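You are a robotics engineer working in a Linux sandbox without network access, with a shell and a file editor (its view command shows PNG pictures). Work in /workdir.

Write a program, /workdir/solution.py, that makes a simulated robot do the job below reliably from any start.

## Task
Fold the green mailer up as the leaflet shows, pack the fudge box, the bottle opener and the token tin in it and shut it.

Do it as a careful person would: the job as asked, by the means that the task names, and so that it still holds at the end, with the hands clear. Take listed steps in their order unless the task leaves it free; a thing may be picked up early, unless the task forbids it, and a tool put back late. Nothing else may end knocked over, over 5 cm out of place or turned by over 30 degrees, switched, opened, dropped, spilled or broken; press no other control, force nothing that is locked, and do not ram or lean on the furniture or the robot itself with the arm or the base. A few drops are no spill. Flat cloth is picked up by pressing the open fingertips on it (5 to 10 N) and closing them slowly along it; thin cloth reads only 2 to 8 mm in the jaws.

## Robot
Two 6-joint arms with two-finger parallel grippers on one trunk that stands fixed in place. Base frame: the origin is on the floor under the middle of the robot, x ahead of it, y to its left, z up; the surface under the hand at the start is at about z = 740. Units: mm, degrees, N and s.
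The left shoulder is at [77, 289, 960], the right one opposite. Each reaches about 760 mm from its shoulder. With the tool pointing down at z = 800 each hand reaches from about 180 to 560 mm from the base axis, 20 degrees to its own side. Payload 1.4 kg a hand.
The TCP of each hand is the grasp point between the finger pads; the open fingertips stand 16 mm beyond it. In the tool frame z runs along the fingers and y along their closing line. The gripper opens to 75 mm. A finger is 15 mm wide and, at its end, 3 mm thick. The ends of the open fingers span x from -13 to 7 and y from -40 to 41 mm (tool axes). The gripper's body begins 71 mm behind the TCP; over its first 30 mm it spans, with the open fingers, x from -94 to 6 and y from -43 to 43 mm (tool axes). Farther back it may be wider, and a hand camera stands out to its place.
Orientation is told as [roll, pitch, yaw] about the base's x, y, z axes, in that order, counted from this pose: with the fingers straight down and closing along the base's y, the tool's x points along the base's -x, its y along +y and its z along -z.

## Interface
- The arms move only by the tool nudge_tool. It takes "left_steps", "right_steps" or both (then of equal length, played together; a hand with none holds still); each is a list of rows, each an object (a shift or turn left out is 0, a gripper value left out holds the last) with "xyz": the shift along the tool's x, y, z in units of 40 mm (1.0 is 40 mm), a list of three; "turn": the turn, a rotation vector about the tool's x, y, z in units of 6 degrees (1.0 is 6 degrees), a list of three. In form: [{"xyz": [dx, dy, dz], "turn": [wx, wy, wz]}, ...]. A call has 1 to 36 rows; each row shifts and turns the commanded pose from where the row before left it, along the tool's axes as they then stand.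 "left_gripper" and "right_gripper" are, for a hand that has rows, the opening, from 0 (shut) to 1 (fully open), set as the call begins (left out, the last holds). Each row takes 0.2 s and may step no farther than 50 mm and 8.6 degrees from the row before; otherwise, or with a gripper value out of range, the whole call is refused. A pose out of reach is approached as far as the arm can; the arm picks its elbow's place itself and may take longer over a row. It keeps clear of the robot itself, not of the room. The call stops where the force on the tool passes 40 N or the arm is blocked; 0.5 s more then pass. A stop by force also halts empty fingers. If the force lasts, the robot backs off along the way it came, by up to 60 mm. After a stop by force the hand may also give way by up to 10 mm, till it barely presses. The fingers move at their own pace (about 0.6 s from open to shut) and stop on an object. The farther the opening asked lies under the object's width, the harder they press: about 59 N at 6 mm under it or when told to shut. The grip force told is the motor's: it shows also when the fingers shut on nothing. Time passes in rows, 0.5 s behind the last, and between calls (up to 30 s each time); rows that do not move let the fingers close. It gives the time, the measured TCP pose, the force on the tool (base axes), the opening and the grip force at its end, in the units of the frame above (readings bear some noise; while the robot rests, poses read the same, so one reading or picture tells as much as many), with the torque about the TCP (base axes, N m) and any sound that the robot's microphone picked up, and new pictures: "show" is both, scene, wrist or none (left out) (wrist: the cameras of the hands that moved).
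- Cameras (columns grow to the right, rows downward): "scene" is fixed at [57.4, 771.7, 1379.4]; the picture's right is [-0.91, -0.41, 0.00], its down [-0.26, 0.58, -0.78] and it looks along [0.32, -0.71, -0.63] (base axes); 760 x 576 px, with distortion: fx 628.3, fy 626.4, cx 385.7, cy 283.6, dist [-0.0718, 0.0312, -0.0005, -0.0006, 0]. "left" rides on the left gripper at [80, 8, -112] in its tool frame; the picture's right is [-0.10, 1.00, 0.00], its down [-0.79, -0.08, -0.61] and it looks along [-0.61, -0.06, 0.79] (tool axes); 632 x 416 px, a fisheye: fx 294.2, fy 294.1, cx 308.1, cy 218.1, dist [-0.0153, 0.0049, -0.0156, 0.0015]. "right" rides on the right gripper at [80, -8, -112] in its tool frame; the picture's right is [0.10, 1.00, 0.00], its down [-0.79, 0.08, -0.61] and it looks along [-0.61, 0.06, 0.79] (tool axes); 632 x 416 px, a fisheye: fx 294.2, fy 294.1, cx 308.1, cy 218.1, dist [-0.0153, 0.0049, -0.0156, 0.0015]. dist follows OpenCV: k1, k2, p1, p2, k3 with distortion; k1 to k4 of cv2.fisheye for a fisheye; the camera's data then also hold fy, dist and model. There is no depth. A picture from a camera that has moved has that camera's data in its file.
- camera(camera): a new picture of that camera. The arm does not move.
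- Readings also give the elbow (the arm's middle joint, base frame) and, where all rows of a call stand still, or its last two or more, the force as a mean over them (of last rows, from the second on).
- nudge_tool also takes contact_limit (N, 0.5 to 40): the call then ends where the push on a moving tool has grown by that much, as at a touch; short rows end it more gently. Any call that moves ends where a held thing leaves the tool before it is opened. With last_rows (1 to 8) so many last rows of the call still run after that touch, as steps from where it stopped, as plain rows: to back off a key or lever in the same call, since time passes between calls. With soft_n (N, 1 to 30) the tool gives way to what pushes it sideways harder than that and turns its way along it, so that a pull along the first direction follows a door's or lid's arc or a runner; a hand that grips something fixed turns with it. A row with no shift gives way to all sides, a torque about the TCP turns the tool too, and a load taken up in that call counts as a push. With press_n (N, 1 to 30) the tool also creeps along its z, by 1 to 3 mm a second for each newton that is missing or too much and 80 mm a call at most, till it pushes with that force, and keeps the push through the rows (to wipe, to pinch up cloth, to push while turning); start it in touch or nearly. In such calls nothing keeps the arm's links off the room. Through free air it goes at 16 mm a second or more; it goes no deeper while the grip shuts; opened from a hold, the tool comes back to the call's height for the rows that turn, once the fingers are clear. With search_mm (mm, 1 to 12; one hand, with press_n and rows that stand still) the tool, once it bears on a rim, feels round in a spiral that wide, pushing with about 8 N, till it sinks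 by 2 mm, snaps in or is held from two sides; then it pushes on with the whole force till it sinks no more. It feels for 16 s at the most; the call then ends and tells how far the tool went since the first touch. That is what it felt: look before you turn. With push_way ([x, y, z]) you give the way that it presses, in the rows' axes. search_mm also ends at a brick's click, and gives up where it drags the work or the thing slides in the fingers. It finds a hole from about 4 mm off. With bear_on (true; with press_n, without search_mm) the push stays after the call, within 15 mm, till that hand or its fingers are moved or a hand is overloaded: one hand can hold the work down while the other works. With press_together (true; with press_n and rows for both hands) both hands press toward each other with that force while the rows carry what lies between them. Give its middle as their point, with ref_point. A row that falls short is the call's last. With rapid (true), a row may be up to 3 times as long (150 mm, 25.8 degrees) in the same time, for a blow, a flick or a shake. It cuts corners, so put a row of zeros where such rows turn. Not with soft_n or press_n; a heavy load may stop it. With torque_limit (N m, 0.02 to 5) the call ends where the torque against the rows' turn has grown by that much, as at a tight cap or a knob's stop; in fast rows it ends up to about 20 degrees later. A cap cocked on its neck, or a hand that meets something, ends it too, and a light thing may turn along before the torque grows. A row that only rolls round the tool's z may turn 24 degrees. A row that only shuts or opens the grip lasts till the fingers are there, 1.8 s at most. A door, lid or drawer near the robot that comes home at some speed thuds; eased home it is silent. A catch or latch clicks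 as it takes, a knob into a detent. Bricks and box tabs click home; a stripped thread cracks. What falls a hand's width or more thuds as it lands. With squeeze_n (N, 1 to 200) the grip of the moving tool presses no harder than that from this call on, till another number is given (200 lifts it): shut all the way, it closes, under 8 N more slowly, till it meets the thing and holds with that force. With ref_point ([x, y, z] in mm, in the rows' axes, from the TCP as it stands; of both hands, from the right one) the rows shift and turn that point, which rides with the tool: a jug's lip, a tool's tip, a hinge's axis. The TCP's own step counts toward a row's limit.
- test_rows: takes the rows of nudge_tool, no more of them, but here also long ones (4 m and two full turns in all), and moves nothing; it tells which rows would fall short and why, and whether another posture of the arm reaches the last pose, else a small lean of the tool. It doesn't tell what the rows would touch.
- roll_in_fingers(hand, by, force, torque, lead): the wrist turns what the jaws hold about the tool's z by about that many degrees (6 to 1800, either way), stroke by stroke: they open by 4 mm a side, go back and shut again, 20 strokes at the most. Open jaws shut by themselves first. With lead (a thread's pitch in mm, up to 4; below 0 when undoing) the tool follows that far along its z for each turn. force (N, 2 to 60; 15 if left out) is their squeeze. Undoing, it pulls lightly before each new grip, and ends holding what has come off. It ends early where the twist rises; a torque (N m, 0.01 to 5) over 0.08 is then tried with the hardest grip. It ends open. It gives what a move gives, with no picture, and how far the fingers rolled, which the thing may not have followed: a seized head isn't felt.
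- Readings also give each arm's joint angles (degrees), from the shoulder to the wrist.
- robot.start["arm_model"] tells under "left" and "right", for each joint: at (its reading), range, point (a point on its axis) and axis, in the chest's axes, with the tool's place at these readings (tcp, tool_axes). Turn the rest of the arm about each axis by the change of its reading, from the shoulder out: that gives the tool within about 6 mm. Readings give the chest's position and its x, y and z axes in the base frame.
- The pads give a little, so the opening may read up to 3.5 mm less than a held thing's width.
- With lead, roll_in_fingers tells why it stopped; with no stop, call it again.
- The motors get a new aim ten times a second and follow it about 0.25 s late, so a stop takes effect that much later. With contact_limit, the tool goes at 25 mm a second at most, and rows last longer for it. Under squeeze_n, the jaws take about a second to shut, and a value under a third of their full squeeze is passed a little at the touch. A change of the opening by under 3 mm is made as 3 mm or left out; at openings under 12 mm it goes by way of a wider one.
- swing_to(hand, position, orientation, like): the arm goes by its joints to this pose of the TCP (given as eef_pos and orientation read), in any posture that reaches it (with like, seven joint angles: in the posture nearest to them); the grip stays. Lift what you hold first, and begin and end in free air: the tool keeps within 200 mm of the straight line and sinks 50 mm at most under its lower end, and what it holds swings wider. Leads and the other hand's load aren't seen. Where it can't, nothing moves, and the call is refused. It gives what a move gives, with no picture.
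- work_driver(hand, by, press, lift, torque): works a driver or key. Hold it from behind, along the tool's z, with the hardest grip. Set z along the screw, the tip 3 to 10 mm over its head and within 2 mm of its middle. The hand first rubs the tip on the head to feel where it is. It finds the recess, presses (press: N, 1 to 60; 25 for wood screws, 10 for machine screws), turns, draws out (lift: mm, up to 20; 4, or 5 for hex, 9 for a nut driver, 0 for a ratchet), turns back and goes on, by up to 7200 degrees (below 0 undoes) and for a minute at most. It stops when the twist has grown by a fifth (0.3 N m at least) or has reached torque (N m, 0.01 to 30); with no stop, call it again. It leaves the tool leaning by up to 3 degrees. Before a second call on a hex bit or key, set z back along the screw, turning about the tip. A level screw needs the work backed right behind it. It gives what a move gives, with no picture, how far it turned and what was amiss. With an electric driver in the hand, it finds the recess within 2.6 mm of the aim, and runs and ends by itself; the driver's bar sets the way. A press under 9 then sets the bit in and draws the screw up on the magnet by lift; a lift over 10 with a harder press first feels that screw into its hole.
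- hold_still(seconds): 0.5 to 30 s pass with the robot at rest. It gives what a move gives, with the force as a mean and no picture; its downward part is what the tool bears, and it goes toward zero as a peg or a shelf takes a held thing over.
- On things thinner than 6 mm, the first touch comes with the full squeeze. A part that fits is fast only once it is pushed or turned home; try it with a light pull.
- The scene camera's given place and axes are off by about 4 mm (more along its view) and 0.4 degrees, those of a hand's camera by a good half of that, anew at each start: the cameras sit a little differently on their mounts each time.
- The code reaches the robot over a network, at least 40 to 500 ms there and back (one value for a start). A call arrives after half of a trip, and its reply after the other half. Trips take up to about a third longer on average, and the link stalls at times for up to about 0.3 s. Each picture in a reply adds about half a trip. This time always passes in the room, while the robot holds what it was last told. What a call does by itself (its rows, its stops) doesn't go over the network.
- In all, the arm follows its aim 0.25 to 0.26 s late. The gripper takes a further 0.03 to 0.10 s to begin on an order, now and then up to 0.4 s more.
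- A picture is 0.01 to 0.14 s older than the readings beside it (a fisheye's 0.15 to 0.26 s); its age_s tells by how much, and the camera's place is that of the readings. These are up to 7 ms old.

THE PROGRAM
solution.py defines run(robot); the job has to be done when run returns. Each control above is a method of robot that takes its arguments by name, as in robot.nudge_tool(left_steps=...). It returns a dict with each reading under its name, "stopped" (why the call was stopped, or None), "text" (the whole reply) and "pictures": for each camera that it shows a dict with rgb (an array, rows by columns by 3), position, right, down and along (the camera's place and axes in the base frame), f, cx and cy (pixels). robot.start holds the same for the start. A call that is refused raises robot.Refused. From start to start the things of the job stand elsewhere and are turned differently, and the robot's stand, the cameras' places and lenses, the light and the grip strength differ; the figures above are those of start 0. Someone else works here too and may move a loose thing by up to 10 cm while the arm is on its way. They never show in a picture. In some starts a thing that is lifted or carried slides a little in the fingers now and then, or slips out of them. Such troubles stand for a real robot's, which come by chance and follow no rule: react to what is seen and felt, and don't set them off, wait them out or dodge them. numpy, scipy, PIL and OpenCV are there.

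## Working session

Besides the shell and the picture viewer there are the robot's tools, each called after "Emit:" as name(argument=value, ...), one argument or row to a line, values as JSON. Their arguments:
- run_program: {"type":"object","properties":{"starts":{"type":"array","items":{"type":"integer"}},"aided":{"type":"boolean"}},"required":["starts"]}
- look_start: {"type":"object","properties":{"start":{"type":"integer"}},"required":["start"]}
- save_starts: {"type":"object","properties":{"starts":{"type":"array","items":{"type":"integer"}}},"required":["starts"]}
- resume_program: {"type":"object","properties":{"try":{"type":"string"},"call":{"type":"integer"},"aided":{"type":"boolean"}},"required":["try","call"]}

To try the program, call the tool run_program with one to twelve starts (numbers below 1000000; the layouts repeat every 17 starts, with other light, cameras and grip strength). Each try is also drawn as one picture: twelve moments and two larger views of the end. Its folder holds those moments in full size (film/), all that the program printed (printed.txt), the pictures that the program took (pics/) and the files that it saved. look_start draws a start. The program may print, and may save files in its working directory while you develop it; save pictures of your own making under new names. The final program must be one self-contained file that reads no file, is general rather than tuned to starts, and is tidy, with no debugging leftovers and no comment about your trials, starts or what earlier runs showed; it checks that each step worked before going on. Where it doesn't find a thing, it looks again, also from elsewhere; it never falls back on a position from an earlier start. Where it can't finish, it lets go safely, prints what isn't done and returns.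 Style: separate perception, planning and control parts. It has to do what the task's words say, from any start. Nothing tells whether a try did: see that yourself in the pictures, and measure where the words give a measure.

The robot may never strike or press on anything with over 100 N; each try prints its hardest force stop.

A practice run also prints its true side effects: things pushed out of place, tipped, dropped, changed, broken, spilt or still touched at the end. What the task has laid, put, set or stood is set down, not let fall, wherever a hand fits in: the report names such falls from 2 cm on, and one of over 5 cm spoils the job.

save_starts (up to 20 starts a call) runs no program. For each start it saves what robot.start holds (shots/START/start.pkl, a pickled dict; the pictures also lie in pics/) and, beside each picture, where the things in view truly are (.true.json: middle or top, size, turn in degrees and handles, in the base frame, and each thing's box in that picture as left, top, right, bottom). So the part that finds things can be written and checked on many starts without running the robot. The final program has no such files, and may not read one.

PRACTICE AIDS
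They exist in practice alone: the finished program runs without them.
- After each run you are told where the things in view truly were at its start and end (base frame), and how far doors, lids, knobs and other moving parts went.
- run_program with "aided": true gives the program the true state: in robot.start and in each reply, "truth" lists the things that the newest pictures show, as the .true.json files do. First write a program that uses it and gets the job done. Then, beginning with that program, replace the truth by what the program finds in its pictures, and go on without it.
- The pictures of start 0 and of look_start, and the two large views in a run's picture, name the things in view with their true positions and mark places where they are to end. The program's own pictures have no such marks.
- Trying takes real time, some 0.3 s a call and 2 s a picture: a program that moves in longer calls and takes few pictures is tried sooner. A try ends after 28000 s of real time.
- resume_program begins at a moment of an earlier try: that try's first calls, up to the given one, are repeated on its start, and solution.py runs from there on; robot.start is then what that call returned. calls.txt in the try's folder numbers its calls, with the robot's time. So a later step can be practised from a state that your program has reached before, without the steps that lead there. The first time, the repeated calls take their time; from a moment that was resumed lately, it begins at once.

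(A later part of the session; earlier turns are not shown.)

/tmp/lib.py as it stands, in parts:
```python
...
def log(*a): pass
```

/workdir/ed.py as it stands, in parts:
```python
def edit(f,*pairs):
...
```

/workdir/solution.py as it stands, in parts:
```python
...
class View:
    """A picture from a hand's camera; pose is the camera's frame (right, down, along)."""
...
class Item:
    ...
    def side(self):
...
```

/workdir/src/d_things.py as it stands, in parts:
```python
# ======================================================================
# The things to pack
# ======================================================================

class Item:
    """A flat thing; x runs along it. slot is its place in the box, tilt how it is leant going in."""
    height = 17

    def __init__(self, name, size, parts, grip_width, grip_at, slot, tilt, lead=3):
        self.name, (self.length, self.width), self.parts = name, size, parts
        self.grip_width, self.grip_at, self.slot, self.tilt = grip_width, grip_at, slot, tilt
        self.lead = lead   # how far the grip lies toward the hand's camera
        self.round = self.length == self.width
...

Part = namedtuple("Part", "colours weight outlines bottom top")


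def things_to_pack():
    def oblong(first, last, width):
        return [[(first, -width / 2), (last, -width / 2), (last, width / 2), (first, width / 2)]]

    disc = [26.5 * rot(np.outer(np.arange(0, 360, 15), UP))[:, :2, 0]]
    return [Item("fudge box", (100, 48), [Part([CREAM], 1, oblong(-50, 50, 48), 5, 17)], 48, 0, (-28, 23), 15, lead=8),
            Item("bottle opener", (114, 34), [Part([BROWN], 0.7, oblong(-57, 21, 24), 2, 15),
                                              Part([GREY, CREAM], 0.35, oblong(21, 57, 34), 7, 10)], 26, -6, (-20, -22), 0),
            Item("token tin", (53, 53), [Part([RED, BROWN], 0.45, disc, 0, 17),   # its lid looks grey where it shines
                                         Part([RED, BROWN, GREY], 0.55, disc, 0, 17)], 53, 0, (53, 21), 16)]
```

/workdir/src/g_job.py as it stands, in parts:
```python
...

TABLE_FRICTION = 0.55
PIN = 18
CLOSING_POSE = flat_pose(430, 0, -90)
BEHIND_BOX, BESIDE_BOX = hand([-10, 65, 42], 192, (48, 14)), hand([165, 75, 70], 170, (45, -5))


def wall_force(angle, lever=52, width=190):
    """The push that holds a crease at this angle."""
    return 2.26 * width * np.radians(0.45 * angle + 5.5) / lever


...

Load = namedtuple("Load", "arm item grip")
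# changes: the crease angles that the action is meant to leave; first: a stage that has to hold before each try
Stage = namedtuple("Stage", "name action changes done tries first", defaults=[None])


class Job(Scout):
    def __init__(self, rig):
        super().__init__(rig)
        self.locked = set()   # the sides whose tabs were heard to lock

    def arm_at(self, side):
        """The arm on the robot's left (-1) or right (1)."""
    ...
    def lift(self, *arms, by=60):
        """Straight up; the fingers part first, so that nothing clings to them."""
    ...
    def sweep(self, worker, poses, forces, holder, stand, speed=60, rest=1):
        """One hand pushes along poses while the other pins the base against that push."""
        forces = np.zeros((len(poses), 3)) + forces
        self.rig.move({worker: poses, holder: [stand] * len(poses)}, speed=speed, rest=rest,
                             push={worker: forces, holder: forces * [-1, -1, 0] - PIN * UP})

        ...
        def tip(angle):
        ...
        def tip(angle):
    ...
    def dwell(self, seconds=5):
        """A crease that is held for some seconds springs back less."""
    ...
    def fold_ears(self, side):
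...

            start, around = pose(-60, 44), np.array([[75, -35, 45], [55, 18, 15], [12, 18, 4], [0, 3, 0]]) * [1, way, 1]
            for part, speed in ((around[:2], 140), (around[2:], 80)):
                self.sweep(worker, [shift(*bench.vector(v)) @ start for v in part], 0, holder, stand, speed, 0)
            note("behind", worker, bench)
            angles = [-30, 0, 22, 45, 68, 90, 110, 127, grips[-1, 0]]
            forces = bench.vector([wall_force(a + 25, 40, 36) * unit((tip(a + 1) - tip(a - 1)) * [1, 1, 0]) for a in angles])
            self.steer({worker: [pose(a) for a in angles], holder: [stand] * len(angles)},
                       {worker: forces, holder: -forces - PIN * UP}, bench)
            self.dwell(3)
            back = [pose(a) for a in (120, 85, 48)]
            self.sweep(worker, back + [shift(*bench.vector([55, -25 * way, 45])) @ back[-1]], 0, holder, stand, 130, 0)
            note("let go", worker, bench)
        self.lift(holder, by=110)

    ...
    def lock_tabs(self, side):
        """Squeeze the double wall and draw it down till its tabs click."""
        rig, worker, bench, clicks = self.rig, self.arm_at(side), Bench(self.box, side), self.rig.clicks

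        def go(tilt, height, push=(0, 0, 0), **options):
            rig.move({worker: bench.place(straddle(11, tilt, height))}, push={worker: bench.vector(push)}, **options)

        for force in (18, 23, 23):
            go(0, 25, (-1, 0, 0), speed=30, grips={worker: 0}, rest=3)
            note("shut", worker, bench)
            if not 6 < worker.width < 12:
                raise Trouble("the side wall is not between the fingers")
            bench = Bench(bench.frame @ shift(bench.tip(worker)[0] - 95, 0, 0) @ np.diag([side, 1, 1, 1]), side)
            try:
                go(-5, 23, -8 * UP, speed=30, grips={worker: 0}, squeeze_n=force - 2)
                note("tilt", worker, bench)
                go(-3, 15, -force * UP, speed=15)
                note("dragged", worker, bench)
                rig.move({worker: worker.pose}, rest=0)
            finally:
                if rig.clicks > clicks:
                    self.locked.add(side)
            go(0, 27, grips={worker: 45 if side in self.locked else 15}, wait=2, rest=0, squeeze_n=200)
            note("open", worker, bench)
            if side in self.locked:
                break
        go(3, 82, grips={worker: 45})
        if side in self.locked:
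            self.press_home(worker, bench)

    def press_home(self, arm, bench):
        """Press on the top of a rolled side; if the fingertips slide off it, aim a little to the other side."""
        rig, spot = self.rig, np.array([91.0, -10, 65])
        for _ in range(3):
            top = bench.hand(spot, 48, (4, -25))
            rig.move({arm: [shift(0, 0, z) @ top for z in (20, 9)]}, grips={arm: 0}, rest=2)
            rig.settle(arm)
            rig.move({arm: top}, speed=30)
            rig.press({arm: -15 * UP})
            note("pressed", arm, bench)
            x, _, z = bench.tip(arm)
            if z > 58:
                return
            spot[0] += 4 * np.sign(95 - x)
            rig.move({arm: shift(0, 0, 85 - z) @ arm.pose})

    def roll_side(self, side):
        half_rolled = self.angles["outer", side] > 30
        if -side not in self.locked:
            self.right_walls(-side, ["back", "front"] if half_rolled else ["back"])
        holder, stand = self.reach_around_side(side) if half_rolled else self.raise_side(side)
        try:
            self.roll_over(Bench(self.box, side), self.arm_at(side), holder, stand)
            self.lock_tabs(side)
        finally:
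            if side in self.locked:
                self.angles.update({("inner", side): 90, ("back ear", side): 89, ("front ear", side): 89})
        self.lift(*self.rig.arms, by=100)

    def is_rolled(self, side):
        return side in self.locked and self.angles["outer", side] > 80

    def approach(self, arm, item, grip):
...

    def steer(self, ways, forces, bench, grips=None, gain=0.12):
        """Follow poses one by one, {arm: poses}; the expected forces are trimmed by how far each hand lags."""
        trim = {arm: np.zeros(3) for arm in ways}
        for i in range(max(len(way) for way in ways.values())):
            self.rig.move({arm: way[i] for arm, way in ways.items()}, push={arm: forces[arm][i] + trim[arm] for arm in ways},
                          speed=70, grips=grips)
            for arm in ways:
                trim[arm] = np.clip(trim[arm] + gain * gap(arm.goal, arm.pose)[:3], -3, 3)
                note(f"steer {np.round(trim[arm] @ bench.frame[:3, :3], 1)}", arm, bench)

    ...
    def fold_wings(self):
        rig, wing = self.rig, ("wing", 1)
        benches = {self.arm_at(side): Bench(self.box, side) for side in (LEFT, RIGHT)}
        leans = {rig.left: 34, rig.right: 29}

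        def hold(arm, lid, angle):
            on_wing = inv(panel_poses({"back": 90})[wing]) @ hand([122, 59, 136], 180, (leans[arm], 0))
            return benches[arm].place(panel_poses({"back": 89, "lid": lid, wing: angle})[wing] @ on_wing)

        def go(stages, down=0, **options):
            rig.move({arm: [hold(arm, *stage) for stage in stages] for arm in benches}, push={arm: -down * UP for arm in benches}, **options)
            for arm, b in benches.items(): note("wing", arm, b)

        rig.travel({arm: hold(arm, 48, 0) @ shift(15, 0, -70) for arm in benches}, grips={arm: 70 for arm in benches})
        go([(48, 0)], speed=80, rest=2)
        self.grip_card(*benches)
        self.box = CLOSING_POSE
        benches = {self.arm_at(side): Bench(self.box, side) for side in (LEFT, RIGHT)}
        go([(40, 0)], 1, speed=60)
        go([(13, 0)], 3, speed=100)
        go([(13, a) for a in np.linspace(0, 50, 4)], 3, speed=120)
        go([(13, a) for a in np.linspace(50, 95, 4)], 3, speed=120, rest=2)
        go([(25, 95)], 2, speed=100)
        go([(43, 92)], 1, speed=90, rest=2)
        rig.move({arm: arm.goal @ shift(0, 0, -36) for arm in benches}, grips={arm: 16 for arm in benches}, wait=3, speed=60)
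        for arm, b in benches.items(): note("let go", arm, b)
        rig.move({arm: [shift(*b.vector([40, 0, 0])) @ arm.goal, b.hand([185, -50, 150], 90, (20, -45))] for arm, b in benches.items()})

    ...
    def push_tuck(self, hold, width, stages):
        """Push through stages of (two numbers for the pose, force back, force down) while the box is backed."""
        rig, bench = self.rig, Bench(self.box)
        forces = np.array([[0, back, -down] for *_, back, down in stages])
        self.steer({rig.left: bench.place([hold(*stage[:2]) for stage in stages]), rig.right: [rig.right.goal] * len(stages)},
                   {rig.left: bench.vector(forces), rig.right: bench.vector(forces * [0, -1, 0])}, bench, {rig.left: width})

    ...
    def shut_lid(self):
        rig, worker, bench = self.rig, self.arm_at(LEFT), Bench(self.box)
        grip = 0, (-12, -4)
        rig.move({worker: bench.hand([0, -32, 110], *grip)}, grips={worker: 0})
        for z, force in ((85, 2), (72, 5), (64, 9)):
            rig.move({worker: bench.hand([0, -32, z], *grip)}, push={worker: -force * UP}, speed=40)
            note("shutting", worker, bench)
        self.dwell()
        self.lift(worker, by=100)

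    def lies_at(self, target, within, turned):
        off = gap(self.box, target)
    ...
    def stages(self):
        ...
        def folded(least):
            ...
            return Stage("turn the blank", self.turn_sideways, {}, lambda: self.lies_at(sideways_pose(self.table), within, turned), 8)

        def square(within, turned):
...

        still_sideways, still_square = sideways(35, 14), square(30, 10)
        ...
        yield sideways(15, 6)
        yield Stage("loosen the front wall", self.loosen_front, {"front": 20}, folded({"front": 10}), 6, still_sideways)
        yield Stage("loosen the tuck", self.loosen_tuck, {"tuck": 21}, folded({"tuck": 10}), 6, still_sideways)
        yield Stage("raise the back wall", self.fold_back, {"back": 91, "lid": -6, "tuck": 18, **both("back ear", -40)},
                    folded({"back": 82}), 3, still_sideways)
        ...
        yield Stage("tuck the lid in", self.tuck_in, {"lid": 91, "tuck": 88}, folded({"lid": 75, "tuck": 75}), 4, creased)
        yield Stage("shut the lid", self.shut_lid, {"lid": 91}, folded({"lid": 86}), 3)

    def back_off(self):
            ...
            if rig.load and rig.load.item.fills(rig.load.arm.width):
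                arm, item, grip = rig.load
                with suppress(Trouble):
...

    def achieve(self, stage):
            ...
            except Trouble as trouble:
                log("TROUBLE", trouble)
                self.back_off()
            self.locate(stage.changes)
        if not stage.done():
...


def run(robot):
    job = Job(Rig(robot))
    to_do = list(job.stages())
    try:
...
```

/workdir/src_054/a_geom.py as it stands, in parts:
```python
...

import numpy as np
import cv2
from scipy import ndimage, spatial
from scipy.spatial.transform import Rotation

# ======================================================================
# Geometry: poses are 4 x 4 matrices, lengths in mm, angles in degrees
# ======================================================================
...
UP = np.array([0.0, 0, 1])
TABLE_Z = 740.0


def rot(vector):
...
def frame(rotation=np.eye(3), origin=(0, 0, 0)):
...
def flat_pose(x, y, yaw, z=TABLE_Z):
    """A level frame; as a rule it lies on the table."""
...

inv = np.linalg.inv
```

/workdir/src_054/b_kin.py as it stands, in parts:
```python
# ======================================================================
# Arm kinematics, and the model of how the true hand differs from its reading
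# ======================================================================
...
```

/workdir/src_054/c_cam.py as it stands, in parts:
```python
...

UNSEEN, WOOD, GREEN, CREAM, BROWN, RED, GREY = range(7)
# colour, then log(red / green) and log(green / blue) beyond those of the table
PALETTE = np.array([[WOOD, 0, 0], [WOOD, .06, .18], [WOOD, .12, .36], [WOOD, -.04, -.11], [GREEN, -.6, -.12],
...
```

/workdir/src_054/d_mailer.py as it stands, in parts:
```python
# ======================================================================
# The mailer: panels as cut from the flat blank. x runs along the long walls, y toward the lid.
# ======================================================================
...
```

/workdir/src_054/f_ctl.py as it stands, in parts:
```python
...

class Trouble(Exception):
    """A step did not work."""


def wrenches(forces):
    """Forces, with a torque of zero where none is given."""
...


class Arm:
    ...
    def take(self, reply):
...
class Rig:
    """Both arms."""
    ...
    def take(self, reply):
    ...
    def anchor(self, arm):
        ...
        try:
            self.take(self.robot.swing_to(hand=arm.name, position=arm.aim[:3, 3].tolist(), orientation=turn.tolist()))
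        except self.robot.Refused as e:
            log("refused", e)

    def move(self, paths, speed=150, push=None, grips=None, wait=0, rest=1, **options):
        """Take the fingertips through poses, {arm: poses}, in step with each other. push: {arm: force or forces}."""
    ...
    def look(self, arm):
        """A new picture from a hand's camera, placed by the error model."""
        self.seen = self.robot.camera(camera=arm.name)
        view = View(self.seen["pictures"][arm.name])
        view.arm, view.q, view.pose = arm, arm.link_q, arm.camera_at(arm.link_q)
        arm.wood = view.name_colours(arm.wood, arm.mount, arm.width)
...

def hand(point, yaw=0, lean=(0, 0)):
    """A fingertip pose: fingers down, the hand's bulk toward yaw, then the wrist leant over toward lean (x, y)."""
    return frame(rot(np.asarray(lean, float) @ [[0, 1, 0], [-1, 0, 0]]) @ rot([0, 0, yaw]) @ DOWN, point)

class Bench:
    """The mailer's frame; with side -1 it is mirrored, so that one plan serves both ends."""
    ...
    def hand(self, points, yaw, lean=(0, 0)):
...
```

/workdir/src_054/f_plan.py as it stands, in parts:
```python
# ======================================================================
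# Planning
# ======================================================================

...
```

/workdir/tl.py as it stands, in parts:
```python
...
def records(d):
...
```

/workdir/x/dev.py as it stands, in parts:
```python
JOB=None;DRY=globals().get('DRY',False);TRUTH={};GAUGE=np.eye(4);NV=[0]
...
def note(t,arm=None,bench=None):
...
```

```bash
cd /workdir; cat > /tmp/a.py <<'E'
import sys;sys.path.insert(0,'/workdir');from tl import *
for d in sorted(glob.glob('/workdir/runs/05[0-6]*')):
    try: V,M=records(d)
    except Exception as e: continue
    st=sorted((float(l.split()[-1]),l.split()[1]) for l in open(d+'/log.txt') if l.startswith('=='))
    S=lambda t:([s for tt,s in st if tt<=t] or ['sv'])[-1]
    last={};out=[]
    for n,r in V.items():
        for t in r['truth'] or []:
            k=t['name']
            if k in('green mailer','fudge box','bottle opener','token tin'):
                p=np.array(t['centre'][:2])
                if k in last and np.linalg.norm(p-last[k][1])>(12 if k!='green mailer' else 22):
                    a,b=S(last[k][0]),S(r['t'])
                    exp=(k=='green mailer' and (b in('01','06') or a in('01','06'))) or (k!='green mailer' and (b in('00','11','12','13','14') and a in ('sv','00','10','11','12','13') and np.linalg.norm(p-last[k][1])>105))
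                    if not exp: out.append(f"{k.split()[-1]} {a}@{last[k][0]:.0f}-{b}@{r['t']:.0f} {np.round(p-last[k][1])}")
                last[k]=(r['t'],p)
    print(d[-12:],'; '.join(out))
E
python3 /tmp/a.py
```

```text
/050_start56 tin 00@145-01@171 [-264. -287.]
/050_start61 tin 00@109-00@130 [ -5. -44.]; box 00@133-01@155 [-111.  229.]; opener 12@959-12@975 [57. 53.]; mailer 14@1043-14@1072 [-73.  32.]; box 14@1043-14@1072 [-62.  18.]; opener 14@1043-14@1072 [-63.  36.]; tin 14@1043-14@1072 [-87.  24.]; mailer 14@1072-14@1089 [60. 94.]; box 14@1072-14@1089 [53. 78.]; opener 14@1072-14@1089 [54. 94.]; tin 14@1072-14@1089 [26. 93.]
/050_start62 opener 00@118-00@122 [-11.  60.]; tin 00@155-01@175 [ 160. -153.]
/050_start76 tin 00@141-01@164 [ -70. -195.]; mailer 04@302-05@342 [ 10. -52.]; box 14@850-15@882 [-17.  -4.]; opener 14@850-15@882 [-18.   1.]; tin 14@850-15@882 [-28.  -3.]; mailer 15@882-16@916 [36. -6.]; box 15@882-16@916 [34. -3.]; opener 15@882-16@916 [33. -9.]; tin 15@882-16@916 [44. -6.]
/051_start19 opener 00@103-00@118 [75.  9.]; tin 00@152-01@175 [ -14. -164.]; mailer 04@403-05@438 [-15. -46.]; mailer 10@756-10@807 [ -7. -87.]; mailer 10@807-10@827 [-10.  79.]; mailer 10@827-10@865 [-13. -21.]; mailer 10@916-10@934 [17. 19.]
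/051_start20 box 00@111-00@133 [-16.  52.]; opener 00@137-00@159 [-54. -75.]; tin 00@164-01@186 [ 22. -64.]; mailer 10@663-10@718 [-13. -45.]; mailer 10@718-10@736 [ 2. 43.]; mailer 10@736-10@790 [  2. -64.]; mailer 10@790-10@808 [-2. 64.]; box 15@1030-16@1061 [19.  1.]; opener 15@1030-16@1061 [19.  1.]; tin 15@1030-16@1061 [18.  1.]; box 16@1075-16@1104 [13. -1.]; box 16@1148-16@1177 [14. -3.]; opener 16@1148-16@1177 [13. -1.]; box 16@1222-16@1251 [13. -2.]; opener 16@1222-16@1251 [13.  1.]
/051_start23 tin 00@132-01@154 [-134. -299.]; mailer 04@285-05@322 [-13. -48.]; mailer 10@625-10@679 [ -31. -156.]; mailer 10@679-10@697 [ 52. -43.]
/051_start34 opener 00@137-01@156 [ -30. -127.]; mailer 04@429-05@466 [  8. -72.]
/052_start18 tin 00@132-01@154 [ 153. -184.]; mailer 14@794-15@825 [-28.   0.]; box 14@794-15@825 [-23.  -3.]; opener 14@794-15@825 [-24.   3.]; tin 14@794-15@825 [-35.  -2.]; mailer 15@825-17@856 [38. -1.]; box 15@825-17@856 [33.  3.]; opener 15@825-17@856 [34. -3.]; tin 15@825-17@856 [46.  2.]; mailer 17@856-17@887 [ 20. -54.]; box 17@856-17@887 [ 18. -51.]; opener 17@856-17@887 [ 19. -54.]; tin 17@856-17@887 [ 29. -52.]
/052_start31 opener 00@117-01@143 [  81. -152.]; mailer 04@309-05@348 [ -9. -39.]; mailer 14@901-15@934 [29.  4.]; box 14@901-15@934 [26.  7.]; opener 14@901-15@934 [26.  3.]; tin 14@901-15@934 [32.  6.]; box 15@934-16@967 [-15.  -6.]; opener 15@934-16@967 [-16.  -3.]; tin 15@934-16@967 [-21.  -6.]
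/052_start32 box 00@100-00@120 [-12.  21.]; tin 00@145-01@165 [ -31. -216.]; tin 13@748-13@770 [33. 93.]; tin 13@784-13@793 [26. 59.]; mailer 14@815-15@844 [32.  4.]; box 14@815-15@844 [30.  6.]; opener 14@815-15@844 [30.  3.]; tin 14@815-15@844 [34.  6.]; box 15@844-16@874 [-20.  -2.]; opener 15@844-16@874 [-20.   1.]; tin 15@844-16@874 [-22.  -3.]
/052_start38 opener 00@109-00@131 [-24. -88.]; box 00@135-01@158 [ -6. 163.]; mailer 14@869-15@900 [26.  3.]; box 14@869-15@900 [25.  5.]; opener 14@869-15@900 [24.  3.]; tin 14@869-15@900 [27.  4.]; box 15@900-17@932 [-16.  -7.]; opener 15@900-17@932 [-17.  -2.]; tin 15@900-17@932 [-22.  -6.]; mailer 17@932-99@965 [34. 62.]; box 17@932-99@965 [-2. 73.]; opener 17@932-99@965 [32. 25.]; tin 17@932-99@965 [ 77. 100.]
/053_start85 opener 00@126-01@144 [ -30. -127.]; mailer 04@294-05@328 [  4. -63.]
/053_start87 opener 00@106-00@126 [-56. -81.]; tin 00@155-01@176 [ -23. -165.]; mailer 04@421-05@456 [-15. -46.]
/053_start88 box 00@108-00@130 [-15.  55.]; opener 00@134-00@155 [-54. -75.]; tin 00@160-01@180 [ 23. -65.]; box 11@722-11@738 [ 60. -10.]; mailer 14@874-15@905 [28.  4.]; box 14@874-15@905 [24.  7.]; opener 14@874-15@905 [25.  2.]; tin 14@874-15@905 [32.  6.]; box 15@905-16@935 [-17.  -6.]; opener 15@905-16@935 [-18.  -1.]; tin 15@905-16@935 [-25.  -6.]
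/053_start90 box 00@100-00@118 [-5. 33.]; tin 00@147-01@173 [-266. -292.]; mailer 04@316-05@350 [-20. -47.]; box 11@671-11@675 [-14.  61.]; box 14@790-15@820 [13.  0.]; opener 14@790-15@820 [14.  0.]; tin 14@790-15@820 [12. -1.]
054_start102 opener 00@146-01@168 [ -28. -128.]; mailer 04@304-05@343 [  0. -58.]
/054_start91 tin 00@128-01@148 [-132. -296.]; mailer 04@300-05@335 [-11. -44.]; tin 14@796-15@826 [-17.  -3.]; mailer 15@826-16@856 [23. -3.]; box 15@826-16@856 [21.  0.]; opener 15@826-16@856 [21. -6.]; tin 15@826-16@856 [29. -1.]
/054_start92 tin 00@98-00@117 [  4. -26.]; box 00@122-01@144 [-115.  267.]; mailer 04@296-05@330 [-11. -39.]; opener 12@773-12@787 [-40.  29.]; mailer 14@851-15@880 [26.  3.]; box 14@851-15@880 [23.  6.]; opener 14@851-15@880 [22.  1.]; tin 14@851-15@880 [30.  5.]; box 15@880-16@909 [-8. -9.]; tin 15@880-16@909 [-16.  -8.]
/054_start93 tin 00@143-01@166 [ -71. -185.]; mailer 04@364-05@403 [ 14. -87.]; mailer 14@912-15@946 [23.  1.]; box 14@912-15@946 [20.  3.]; opener 14@912-15@946 [21.  1.]; tin 14@912-15@946 [25.  2.]; tin 15@946-16@979 [-13.  -2.]
055_start103 tin 00@122-01@141 [ 156. -184.]; box 14@812-15@841 [19.  3.]; opener 14@812-15@841 [19.  3.]; tin 14@812-15@841 [22.  3.]; tin 15@841-15@870 [-10.  -9.]
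055_start106 opener 00@111-00@134 [-20. -86.]; box 00@138-01@162 [ -8. 165.]; box 14@840-15@873 [14.  4.]; opener 14@840-15@873 [14.  1.]; tin 14@840-15@873 [18.  3.]; tin 15@873-16@905 [-14.  -6.]
055_start114 opener 00@151-01@180 [ 212. -140.]; mailer 14@959-15@994 [29.  3.]; box 14@959-15@994 [25.  6.]; opener 14@959-15@994 [26.  2.]; tin 14@959-15@994 [32.  5.]; mailer 15@994-15@1028 [-30.  -5.]; box 15@994-15@1028 [-26.  -7.]; opener 15@994-15@1028 [-28.  -2.]; tin 15@994-15@1028 [-34.  -8.]
055_start119 opener 00@146-01@170 [ -29. -128.]; mailer 04@421-05@460 [  4. -66.]; tin 13@970-13@985 [49. -2.]; box 14@1012-15@1045 [18.  5.]; opener 14@1012-15@1045 [19.  1.]; tin 14@1012-15@1045 [25.  5.]
056_start111 opener 00@112-00@134 [-56. -76.]; tin 00@138-00@160 [  6. -61.]; box 00@165-01@189 [-196.  172.]
056_start112 tin 00@104-00@124 [ -9. -43.]; box 00@127-01@148 [-101.  227.]; mailer 04@293-05@329 [-15. -42.]; box 11@666-11@682 [ 52. -68.]; opener 12@762-12@778 [-5. 26.]; mailer 14@843-15@873 [40.  8.]; box 14@843-15@873 [38.  9.]; opener 14@843-15@873 [39.  5.]; tin 14@843-15@873 [43.  8.]; mailer 15@873-16@905 [-29.  -9.]; box 15@873-16@905 [-26. -12.]; opener 15@873-16@905 [-27.  -7.]; tin 15@873-16@905 [-30. -13.]
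056_start113 opener 00@138-00@160 [ -2. -90.]; tin 00@165-01@188 [ 171. -151.]; mailer 04@350-05@386 [-12. -37.]; tin 14@882-15@913 [12.  1.]
056_start118 tin 00@105-01@125 [-119. -177.]; mailer 04@254-05@290 [-11. -71.]; opener 12@720-12@740 [-80.   9.]; opener 12@743-12@759 [-54.  30.]; mailer 14@824-15@855 [38.  5.]; box 14@824-15@855 [35.  8.]; opener 14@824-15@855 [36.  4.]; tin 14@824-15@855 [43.  6.]; mailer 15@855-16@886 [-44. -13.]; box 15@855-16@886 [-42. -14.]; opener 15@855-16@886 [-43. -11.]; tin 15@855-16@886 [-48. -13.]
```

```bash
cd /workdir; cat > /tmp/e.py <<'E'
import sys;sys.path.insert(0,'/workdir');from ed import edit
edit('src/g_job.py',
('''        self.locked = set()   # the sides whose tabs were heard to lock
''','''        self.locked = set()    # the sides whose tabs were heard to lock
        self.pressed = set()   # the sides, and the lid, that were felt to be pressed home
'''),
('''        if side in self.locked:
            self.press_home(worker, bench)

    def press_home(self, arm, bench):
        """Press on the top of a rolled side; if the fingertips slide off it, aim a little to the other side."""
        rig, spot = self.rig, np.array([91.0, -10, 65])
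''','''        if side in self.locked:
            self.press_home(side, bench)

    def press_home(self, side, bench):
        """Press on the top of a rolled side; if the fingertips slide off it, aim a little to the other side."""
        rig, arm, spot = self.rig, self.arm_at(side), np.array([91.0, -10, 65])
'''),
('''            if z > 58:
                return
''','''            if z > 56:
                return self.pressed.add(side)
'''),
('''    def roll_side(self, side):
        half_rolled = self.angles["outer", side] > 30
''','''    def roll_side(self, side):
        if side in self.locked and self.angles["outer", side] > 80:
            self.press_home(side, Bench(self.box, side))
            return self.lift(self.arm_at(side), by=100)
        half_rolled = self.angles["outer", side] > 30
'''),
('''        return side in self.locked and self.angles["outer", side] > 80
''','''        return side in self.pressed and self.angles["outer", side] > 80
'''),
('''            note("shutting", worker, bench)
        self.dwell()
''','''            note("shutting", worker, bench)
        if bench.tip(worker)[2] < 70:
            self.pressed.add("lid")
        self.dwell()
'''),
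('''folded({"lid": 86}), 3)''','''lambda: "lid" in self.pressed and self.angles["lid"] > 78, 3)'''),
('''folded({"front": 10}), 6,''','''folded({"front": 10}), 8,'''),
('''folded({"tuck": 10}), 6,''','''folded({"tuck": 10}), 8,'''),
('''            for arm, b in benches.items(): note("wing", arm, b)
''','''            note("wing", rig.left, benches[rig.left]), note("wing", rig.right, benches[rig.right])
'''),
('''        for arm, b in benches.items(): note("let go", arm, b)
''','''        note("let go", rig.left, benches[rig.left]), note("let go", rig.right, benches[rig.right])
'''),
('''                log("TROUBLE", trouble)
''','''                log("TROUBLE", trouble)
                print(f"Backing off from the step to {stage.name}: {trouble}")
'''))
edit('src/f_ctl.py',
('''        try:
            self.take(self.robot.swing_to(hand=arm.name, position=arm.aim[:3, 3].tolist(), orientation=turn.tolist()))
        except self.robot.Refused as e:
            log("refused", e)
''','''        with suppress(self.robot.Refused):
            self.take(self.robot.swing_to(hand=arm.name, position=arm.aim[:3, 3].tolist(), orientation=turn.tolist()))
'''),
('''        self.seen = self.robot.camera(camera=arm.name)
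        view = View(self.seen["pictures"][arm.name])
''','''        view = View(self.robot.camera(camera=arm.name)["pictures"][arm.name])
'''))
edit('x/dev.py',('''def run(robot):
    global JOB,GAUGE
''','''class Spy:
    def __init__(s,r): s.r=r
    def __getattr__(s,k): return getattr(s.r,k)
    def camera(s,**k): Rig.seen=s.r.camera(**k);return Rig.seen
    def swing_to(s,**k):
        try: return s.r.swing_to(**k)
        except s.r.Refused as e: log('refused',e);raise
def run(robot):
    global JOB,GAUGE
    robot=Spy(robot)
'''))
E
python3 /tmp/e.py; grep -h " pressed " runs/05[3-6]*/log.txt | awk '{print $5}' | tr -d '],' | sort -n | tr '\n' ' '
cat > tidy.py <<'E'
#!/usr/bin/env python3
"""builds the deliverable from src/: drops the dev lines and checks for unused names"""
import glob,re,ast,sys
src=''.join(open(f).read() for f in sorted(glob.glob('/workdir/src/[a-y]_*.py')))
out=''.join(l for l in src.splitlines(True) if not re.match(r'\s*(log|note|note_item)\(',l))
T=ast.parse(out);loads={n.id for n in ast.walk(T) if isinstance(n,ast.Name) and isinstance(n.ctx,ast.Load)}|{n.attr for n in ast.walk(T) if isinstance(n,ast.Attribute) and isinstance(n.ctx,ast.Load)}
for f in ast.walk(T):
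    if isinstance(f,(ast.FunctionDef,ast.ClassDef)) and f.name not in loads and f.name not in('run','__init__'): print('unused def',f.name)
    if isinstance(f,ast.FunctionDef):
        L={n.id for n in ast.walk(f) if isinstance(n,ast.Name) and isinstance(n.ctx,ast.Load)}
        for v in {n.id for n in ast.walk(f) if isinstance(n,ast.Name) and isinstance(n.ctx,ast.Store)}|{a.arg for a in f.args.args}:
            if v not in L and v not in('_','self'): print('unused',v,'in',f.name)
    if isinstance(f,ast.Attribute) and isinstance(f.ctx,ast.Store) and f.attr not in loads: print('unused attr',f.attr)
for n in T.body:
    for m in ast.walk(n) if isinstance(n,ast.Assign) else []:
        if isinstance(m,ast.Name) and isinstance(m.ctx,ast.Store) and m.id not in loads: print('unused global',m.id)
    if isinstance(n,(ast.Import,ast.ImportFrom)):
        for a in n.names:
            if (a.asname or a.name) not in loads: print('unused import',a.name)
print(len(out.splitlines()),'lines; over 130 columns:',sum(len(l)>130 for l in out.splitlines()),'max',max(map(len,out.splitlines())))
open(sys.argv[1] if len(sys.argv)>1 else '/workdir/solution.py','w').write(out)
E
chmod +x tidy.py; ./tidy.py /tmp/tidy_out.py; awk 'length>130{print FILENAME": "length": "$0}' src/*.py | cut -c1-60
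```

```text
61.9 61.9 62.0 62.6 62.7 62.9 63.1 63.1 63.2 63.3 63.4 63.4 63.5 63.6 63.7 63.9 64.1 64.2 64.3 64.5 64.6 64.6 64.6 64.6 64.7 64.8 65.1 65.4 65.7 65.8 65.9 unused bench in steer
unused grip in back_off
1902 lines; over 130 columns: 30 max 144
src/c_cam.py: 133: FINGER = np.array([[8, -1, 17], [-14, -1,
src/d_things.py: 138:         return apply(self.pose, np.pad
src/e_see.py: 135:         matches = [best_match(view, card,
src/e_see.py: 131:     before, after = (np.array([*box[:2, 3
src/f_ctl.py: 139:         self.send({arm: np.vstack([np.lin
src/f_plan.py: 131:     """The first arm that can, and its p
src/f_plan.py: 138:     ways = np.array([boxes @ hand([along
src/f_plan.py: 133:     ways = np.array([hand(track, arm.bea
src/f_scout.py: 133: LOOKOUTS = [(300, 380, 950, 0, 0), (330
src/f_scout.py: 131:                   (0, -40, 130, 0, -35,
src/f_scout.py: 131:             return (self.table.room(pos
src/g_job.py: 140:             rig.move({arm: way[1:][part] 
src/g_job.py: 142:         self.rig.move({worker: bench.hand
src/g_job.py: 134:         poses = bench.hand(np.column_stac
src/g_job.py: 137:         self.rig.move({worker: bench.hand
src/g_job.py: 133:         back_grips = [[-58, 62, 41, 0], [
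src/g_job.py: 139:             rig.move({arm: shift(*bench.v
src/g_job.py: 131:         self.sweep(worker, bench.place([s
src/g_job.py: 132:             self.sweep(worker, bench.plac
src/g_job.py: 138:         self.rig.move({worker: bench.plac
src/g_job.py: 144:             return bench.hand(on_panel("t
src/g_job.py: 141:             rig.move({arm: [hold(arm, *st
src/g_job.py: 136:         rig.move({arm: [shift(*b.vector([
src/g_job.py: 134:                   rig.right: [rig.right.g
src/g_job.py: 136:         self.push_tuck(by_tip, 0, down + 
src/g_job.py: 133:         self.push_tuck(by_edge, 0, [(np.i
src/g_job.py: 134:             return Stage("turn the blank"
src/g_job.py: 142:             return Stage("turn the mailer
src/g_job.py: 138:             yield Stage(f"fold the {hand_
src/g_job.py: 138:                         {("outer", side):
```

```bash
cd /workdir; cp -r src src_056; cat > /tmp/e.py <<'E'
import sys,os,re;sys.path.insert(0,'/workdir');from ed import edit
os.chdir('/workdir')
R=lambda f:open('src/'+f).read()
def cut(text,start,end=None):
    i=text.index(start);j=text.index(end,i) if end else len(text)
    return text[:i]+text[j:],text[i:j]
geom,kin,cam,mailer,things,see,ctl,plan,scout,job=map(R,'a_geom.py b_kin.py c_cam.py d_mailer.py d_things.py e_see.py f_ctl.py f_plan.py f_scout.py g_job.py'.split())
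bar='# '+'='*70+'\n'
head=lambda t:'\n\n'+bar+'# '+t+'\n'+bar+'\n'
doc='''"""Fold the green mailer as its leaflet shows, pack the three things in it and shut it.

The hand cameras first calibrate both arms on the flat blank. The job then runs as a list of stages;
after each try at a stage the mailer is measured anew, and the stage is repeated until it holds.

Parts: geometry, models (arm, mailer, things), perception, planning, control.
"""
'''
ctl,handpart=cut(ctl,'\n\ndef hand(point')
ctl,trouble=cut(ctl,'class Trouble(','def wrenches')
geom=geom.replace('\n\ninv = np.linalg.inv\n','').replace('TABLE_Z = 740.0\n','TABLE_Z = 740.0\ninv = np.linalg.inv\n')
geom=doc+geom.replace('import numpy as np\nimport cv2\n','import cv2\nimport numpy as np\n').replace('import Rotation\n\n# ===','import Rotation\n\n\n'+trouble+'# ===')+handpart
kin=kin.replace('# Arm kinematics, and the model of how the true hand differs from its reading',"# Model: the arm's kinematics, and how the true hand differs from its reading")
mailer=mailer.replace('# The mailer: panels as cut from the flat blank. x runs along the long walls, y toward the lid.',"# Model: the mailer's panels. x runs along the long walls, y toward the lid")
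things=things.replace('# The things to pack','# Model: the things to pack')
cam,colours=cut(cam,'UNSEEN, WOOD','# colour, then')
things=things.replace('class Item:',colours+'Part = namedtuple("Part", "colours weight outlines bottom top")\n\n\nclass Item:').replace('''
Part = namedtuple("Part", "colours weight outlines bottom top")


def things''','''
def things''')
job,helpers=cut(job,'def wall_force','Load = namedtuple')
plan=plan.replace('# Planning\n','# Planning: where things go, and the hand poses that take them there\n')+'\n\n'+helpers.rstrip('\n')+'\n'
M={m.group(1):m.group(0).rstrip('\n')+'\n' for m in re.finditer(r'    def (\w+)\(self.*?(?=\n    def |\n\ndef run)',job,re.S)}
tail=job[job.index('def run(robot)'):]
def cls(line,doc,names): return f'class {line}:\n    """{doc}"""\n\n'+'\n'.join(M.pop(n) for n in names.split())
hands=head('Control: moves that several steps share')+'''TABLE_FRICTION = 0.55
PIN = 18   # the force that keeps the mailer from sliding


'''+cls('Hands(Scout)','Two hands at work on the mailer.','__init__ arm_at lies_at lift come_down grip_card sweep drive steer dwell')
fold=head('Control: folding the walls')+cls('Folder(Hands)','From the flat blank to the open box.','turn_sideways sideways_bench pinch_up loosen_front loosen_tuck push_wall flatten fold_back fold_front turn_square pin_base fold_ears right_walls raise_side reach_around_side roll_over lock_tabs press_home roll_side is_rolled')
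pack=head('Control: moving and packing the things')+'Load = namedtuple("Load", "arm item grip")\n\n\n'+cls('Packer(Hands)','Clears the things out of the way, and later puts them in the box.','approach take_up set_down set_free drag_item move_aside in_the_way clear_space put_in is_packed pack')
close=head('Control: shutting the lid')+'''CLOSING_POSE = flat_pose(430, 0, -90)
BEHIND_BOX, BESIDE_BOX = hand([-10, 65, 42], 192, (48, 14)), hand([165, 75, 70], 170, (45, -5))


'''+cls('Closer(Hands)','Folds the wings and the tuck, and leads them into the box.','crease_lid fold_wings back_box leave_box push_tuck crease_tuck tuck_in shut_lid')
main=head('Control: the job')+'''# changes: the crease angles that the action is meant to leave; first: a stage that has to hold before each try
Stage = namedtuple("Stage", "name action changes done tries first", defaults=[None])


'''+cls('Job(Folder, Packer, Closer)','The stages, their checks and their retries.','stages back_off achieve')+'\n\n'+tail
assert not M,M.keys()
for f in os.listdir('src'): os.remove('src/'+f)
for n,t in dict(a_geom=geom,b_kin=kin,c_mailer=mailer,d_things=things,e_cam=cam,f_see=see,g_plan=plan,h_ctl=ctl,i_scout=scout,j_hands=hands,k_fold=fold,l_pack=pack,m_close=close,n_job=main).items():
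    open(f'src/{n}.py','w').write(t.rstrip('\n')+'\n')
edit('src/j_hands.py',('def steer(self, ways, forces, bench, grips=None','def steer(self, ways, forces, grips=None'),
('''note(f"steer {np.round(trim[arm] @ bench.frame[:3, :3], 1)}", arm, bench)''','''note(f"steer {np.round(trim[arm] @ self.box[:3, :3], 1)}", arm, Bench(self.box))'''),
('''speed=speed, rest=rest,
                             push=''','''speed=speed, rest=rest,
                      push='''))
edit('src/k_fold.py',('holder: -forces - PIN * UP}, bench)','holder: -forces - PIN * UP})'),
('''                return self.pressed.add(side)
''','''                self.pressed.add(side)
                return
'''),
('''            return self.lift(self.arm_at(side), by=100)
''','''            self.lift(self.arm_at(side), by=100)
            return
'''))
edit('src/m_close.py',('[0, -1, 0])}, bench, {rig.left: width})','[0, -1, 0])}, {rig.left: width})'))
edit('src/n_job.py',('arm, item, grip = rig.load','arm, item, _ = rig.load'))
E
python3 /tmp/e.py; ./tidy.py /tmp/tidy_out.py; awk 'length>130{print FILENAME": "$0}' src/*.py | grep -v "note(\|log("
```

```text
1948 lines; over 130 columns: 30 max 144
src/d_things.py:         return apply(self.pose, np.pad(outline_points(np.vstack([part.outlines[0] for part in self.parts]), 12), ((0, 0), (0, 1))))[:, :2]
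src/e_cam.py: FINGER = np.array([[8, -1, 17], [-14, -1, 17], [8, 4, 17], [8, 23, -44], [8, -1, -71], [8, 23, -71], [-90, -1, -53], [-90, 23, -53]])
src/f_see.py:         matches = [best_match(view, card, flat_pose(420, 0, 0), (260, 340), 8, yaw + np.arange(0, 30, 6)) for yaw in range(0, 360, 30)]
src/f_see.py:     before, after = (np.array([*box[:2, 3], yaw_of(box)] + [a[name] for name in CREASES]) for a in (angles, {**angles, **changes}))
src/g_plan.py:     """The first arm that can, and its poses that lead the mailer by the front wall toward a target, as far as one grip reaches."""
src/g_plan.py:     ways = np.array([boxes @ hand([along, -61, 42], yaw, (lean, -2)) for along in (35, -35) for yaw in (0, 180) for lean in (0, 10, -10)])
src/g_plan.py:     ways = np.array([hand(track, arm.bearing(start) + turn, arm.easy_lean(track, more)) for turn, more in options]) @ shift(-5, 0, 0)
src/h_ctl.py:         self.send({arm: np.vstack([np.linspace(arm.q, rows[0], 3, endpoint=False), rows]) for arm, rows in rest.items()}, grips, **options)
src/i_scout.py: LOOKOUTS = [(300, 380, 950, 0, 0), (330, 400, 950, -85, 0), (440, 330, 940, 40, 0), (420, 200, 960, -50, 0), (290, 300, 950, -30, 0)]
src/i_scout.py:                   (0, -40, 130, 0, -35, -10), (-70, 20, 70, -100, -20, 15), (50, 110, 70, 40, -20, 10), (20, 0, 90, -35, -30, -10)]
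src/i_scout.py:             return (self.table.room(pose[:3, 3]) < -60) + 0.15 * any(np.linalg.norm(gap(pose, other)[:2]) < 35 for other in others)
src/k_fold.py:             rig.move({arm: way[1:][part] for arm, way in ways.items()}, speed=70, push={arm: pushes[arm][part] + trim[arm] for arm in ways})
src/k_fold.py:         self.rig.move({worker: bench.hand([0, 130, 50], *grip), holder: holder.goal @ shift(0, 0, -45)}, grips={holder: 14}, wait=4, speed=60)
src/k_fold.py:         poses = bench.hand(np.column_stack([30 + 0 * way[:, 0], way[:, 2:4]]), 180, np.column_stack([15 + 0 * way[:, 0], -way[:, 1]]))
src/k_fold.py:         self.rig.move({worker: bench.hand([30, -130, 110], 180, (15, -20)), stop: shift(*bench.vector([0, 90, 70])) @ stop.goal}, wait=2)
src/k_fold.py:         back_grips = [[-58, 62, 41, 0], [0, 55, 42, -8], [22, 45, 39, -20], [45, 35, 32, -30], [90, 22, 21, -40], [147, 20, 20, -40]]
src/k_fold.py:             rig.move({arm: shift(*bench.vector([-1, 7, -5.5] * inward)) @ hold}, push={arm: bench.vector([0, 1.5, -3] * inward)}, speed=30)
src/k_fold.py:         self.sweep(worker, bench.place([straddle(47, 48, *spot) for spot in ((55, 75), (37, 52), (45, 25))]), 0, holder, stand, 80)
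src/k_fold.py:             self.sweep(worker, bench.place([straddle(47, *stage) for stage in stages]), bench.vector(push), holder, stand, speed, 2)
src/k_fold.py:         self.rig.move({worker: bench.place(straddle(28, -3, 20))}, push={worker: bench.vector([-2, 0, -4])}, speed=40, grips={worker: 28})
src/m_close.py:             return bench.hand(on_panel("tuck" if along > 115 else "lid", {"back": 89, "lid": lid, "tuck": 21}, [15, 122 + along, -4]), 22, lean)
src/m_close.py:             rig.move({arm: [hold(arm, *stage) for stage in stages] for arm in benches}, push={arm: -down * UP for arm in benches}, **options)
src/m_close.py:         rig.move({arm: [shift(*b.vector([40, 0, 0])) @ arm.goal, b.hand([185, -50, 150], 90, (20, -45))] for arm, b in benches.items()})
src/m_close.py:                   rig.right: [rig.right.goal, shift(*bench.vector([0, 12, 0])) @ rig.right.goal, bench.place(BESIDE_BOX)]}, speed=100)
src/m_close.py:         self.push_tuck(by_tip, 0, down + [(89, 22, 1, 2.7), (88, 36, 2.2, 3.3), (87, 49, 3.8, 3.6), (86, 58, 5.5, 3.8), (86, 60, 6, 4)])
src/m_close.py:         self.push_tuck(by_edge, 0, [(np.interp(angle, [tuck, 85, 95], [lid, 48, 47]), angle, 7, np.interp(angle, [45, 95], [0, 2.3]))
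src/n_job.py:             return Stage("turn the blank", self.turn_sideways, {}, lambda: self.lies_at(sideways_pose(self.table), within, turned), 8)
src/n_job.py:             return Stage("turn the mailer", self.turn_square, {"front": 88}, lambda: self.lies_at(square_pose(self.table), within, turned), 5)
src/n_job.py:             yield Stage(f"fold the {hand_name} ears", partial(self.fold_ears, side), {**dict.fromkeys(ears, 84), "back": 83, "front": 83},
src/n_job.py:                         {("outer", side): 90, ("top", side): 90, "back": 88, "front": 88}, partial(self.is_rolled, side), 4, still_square)
```

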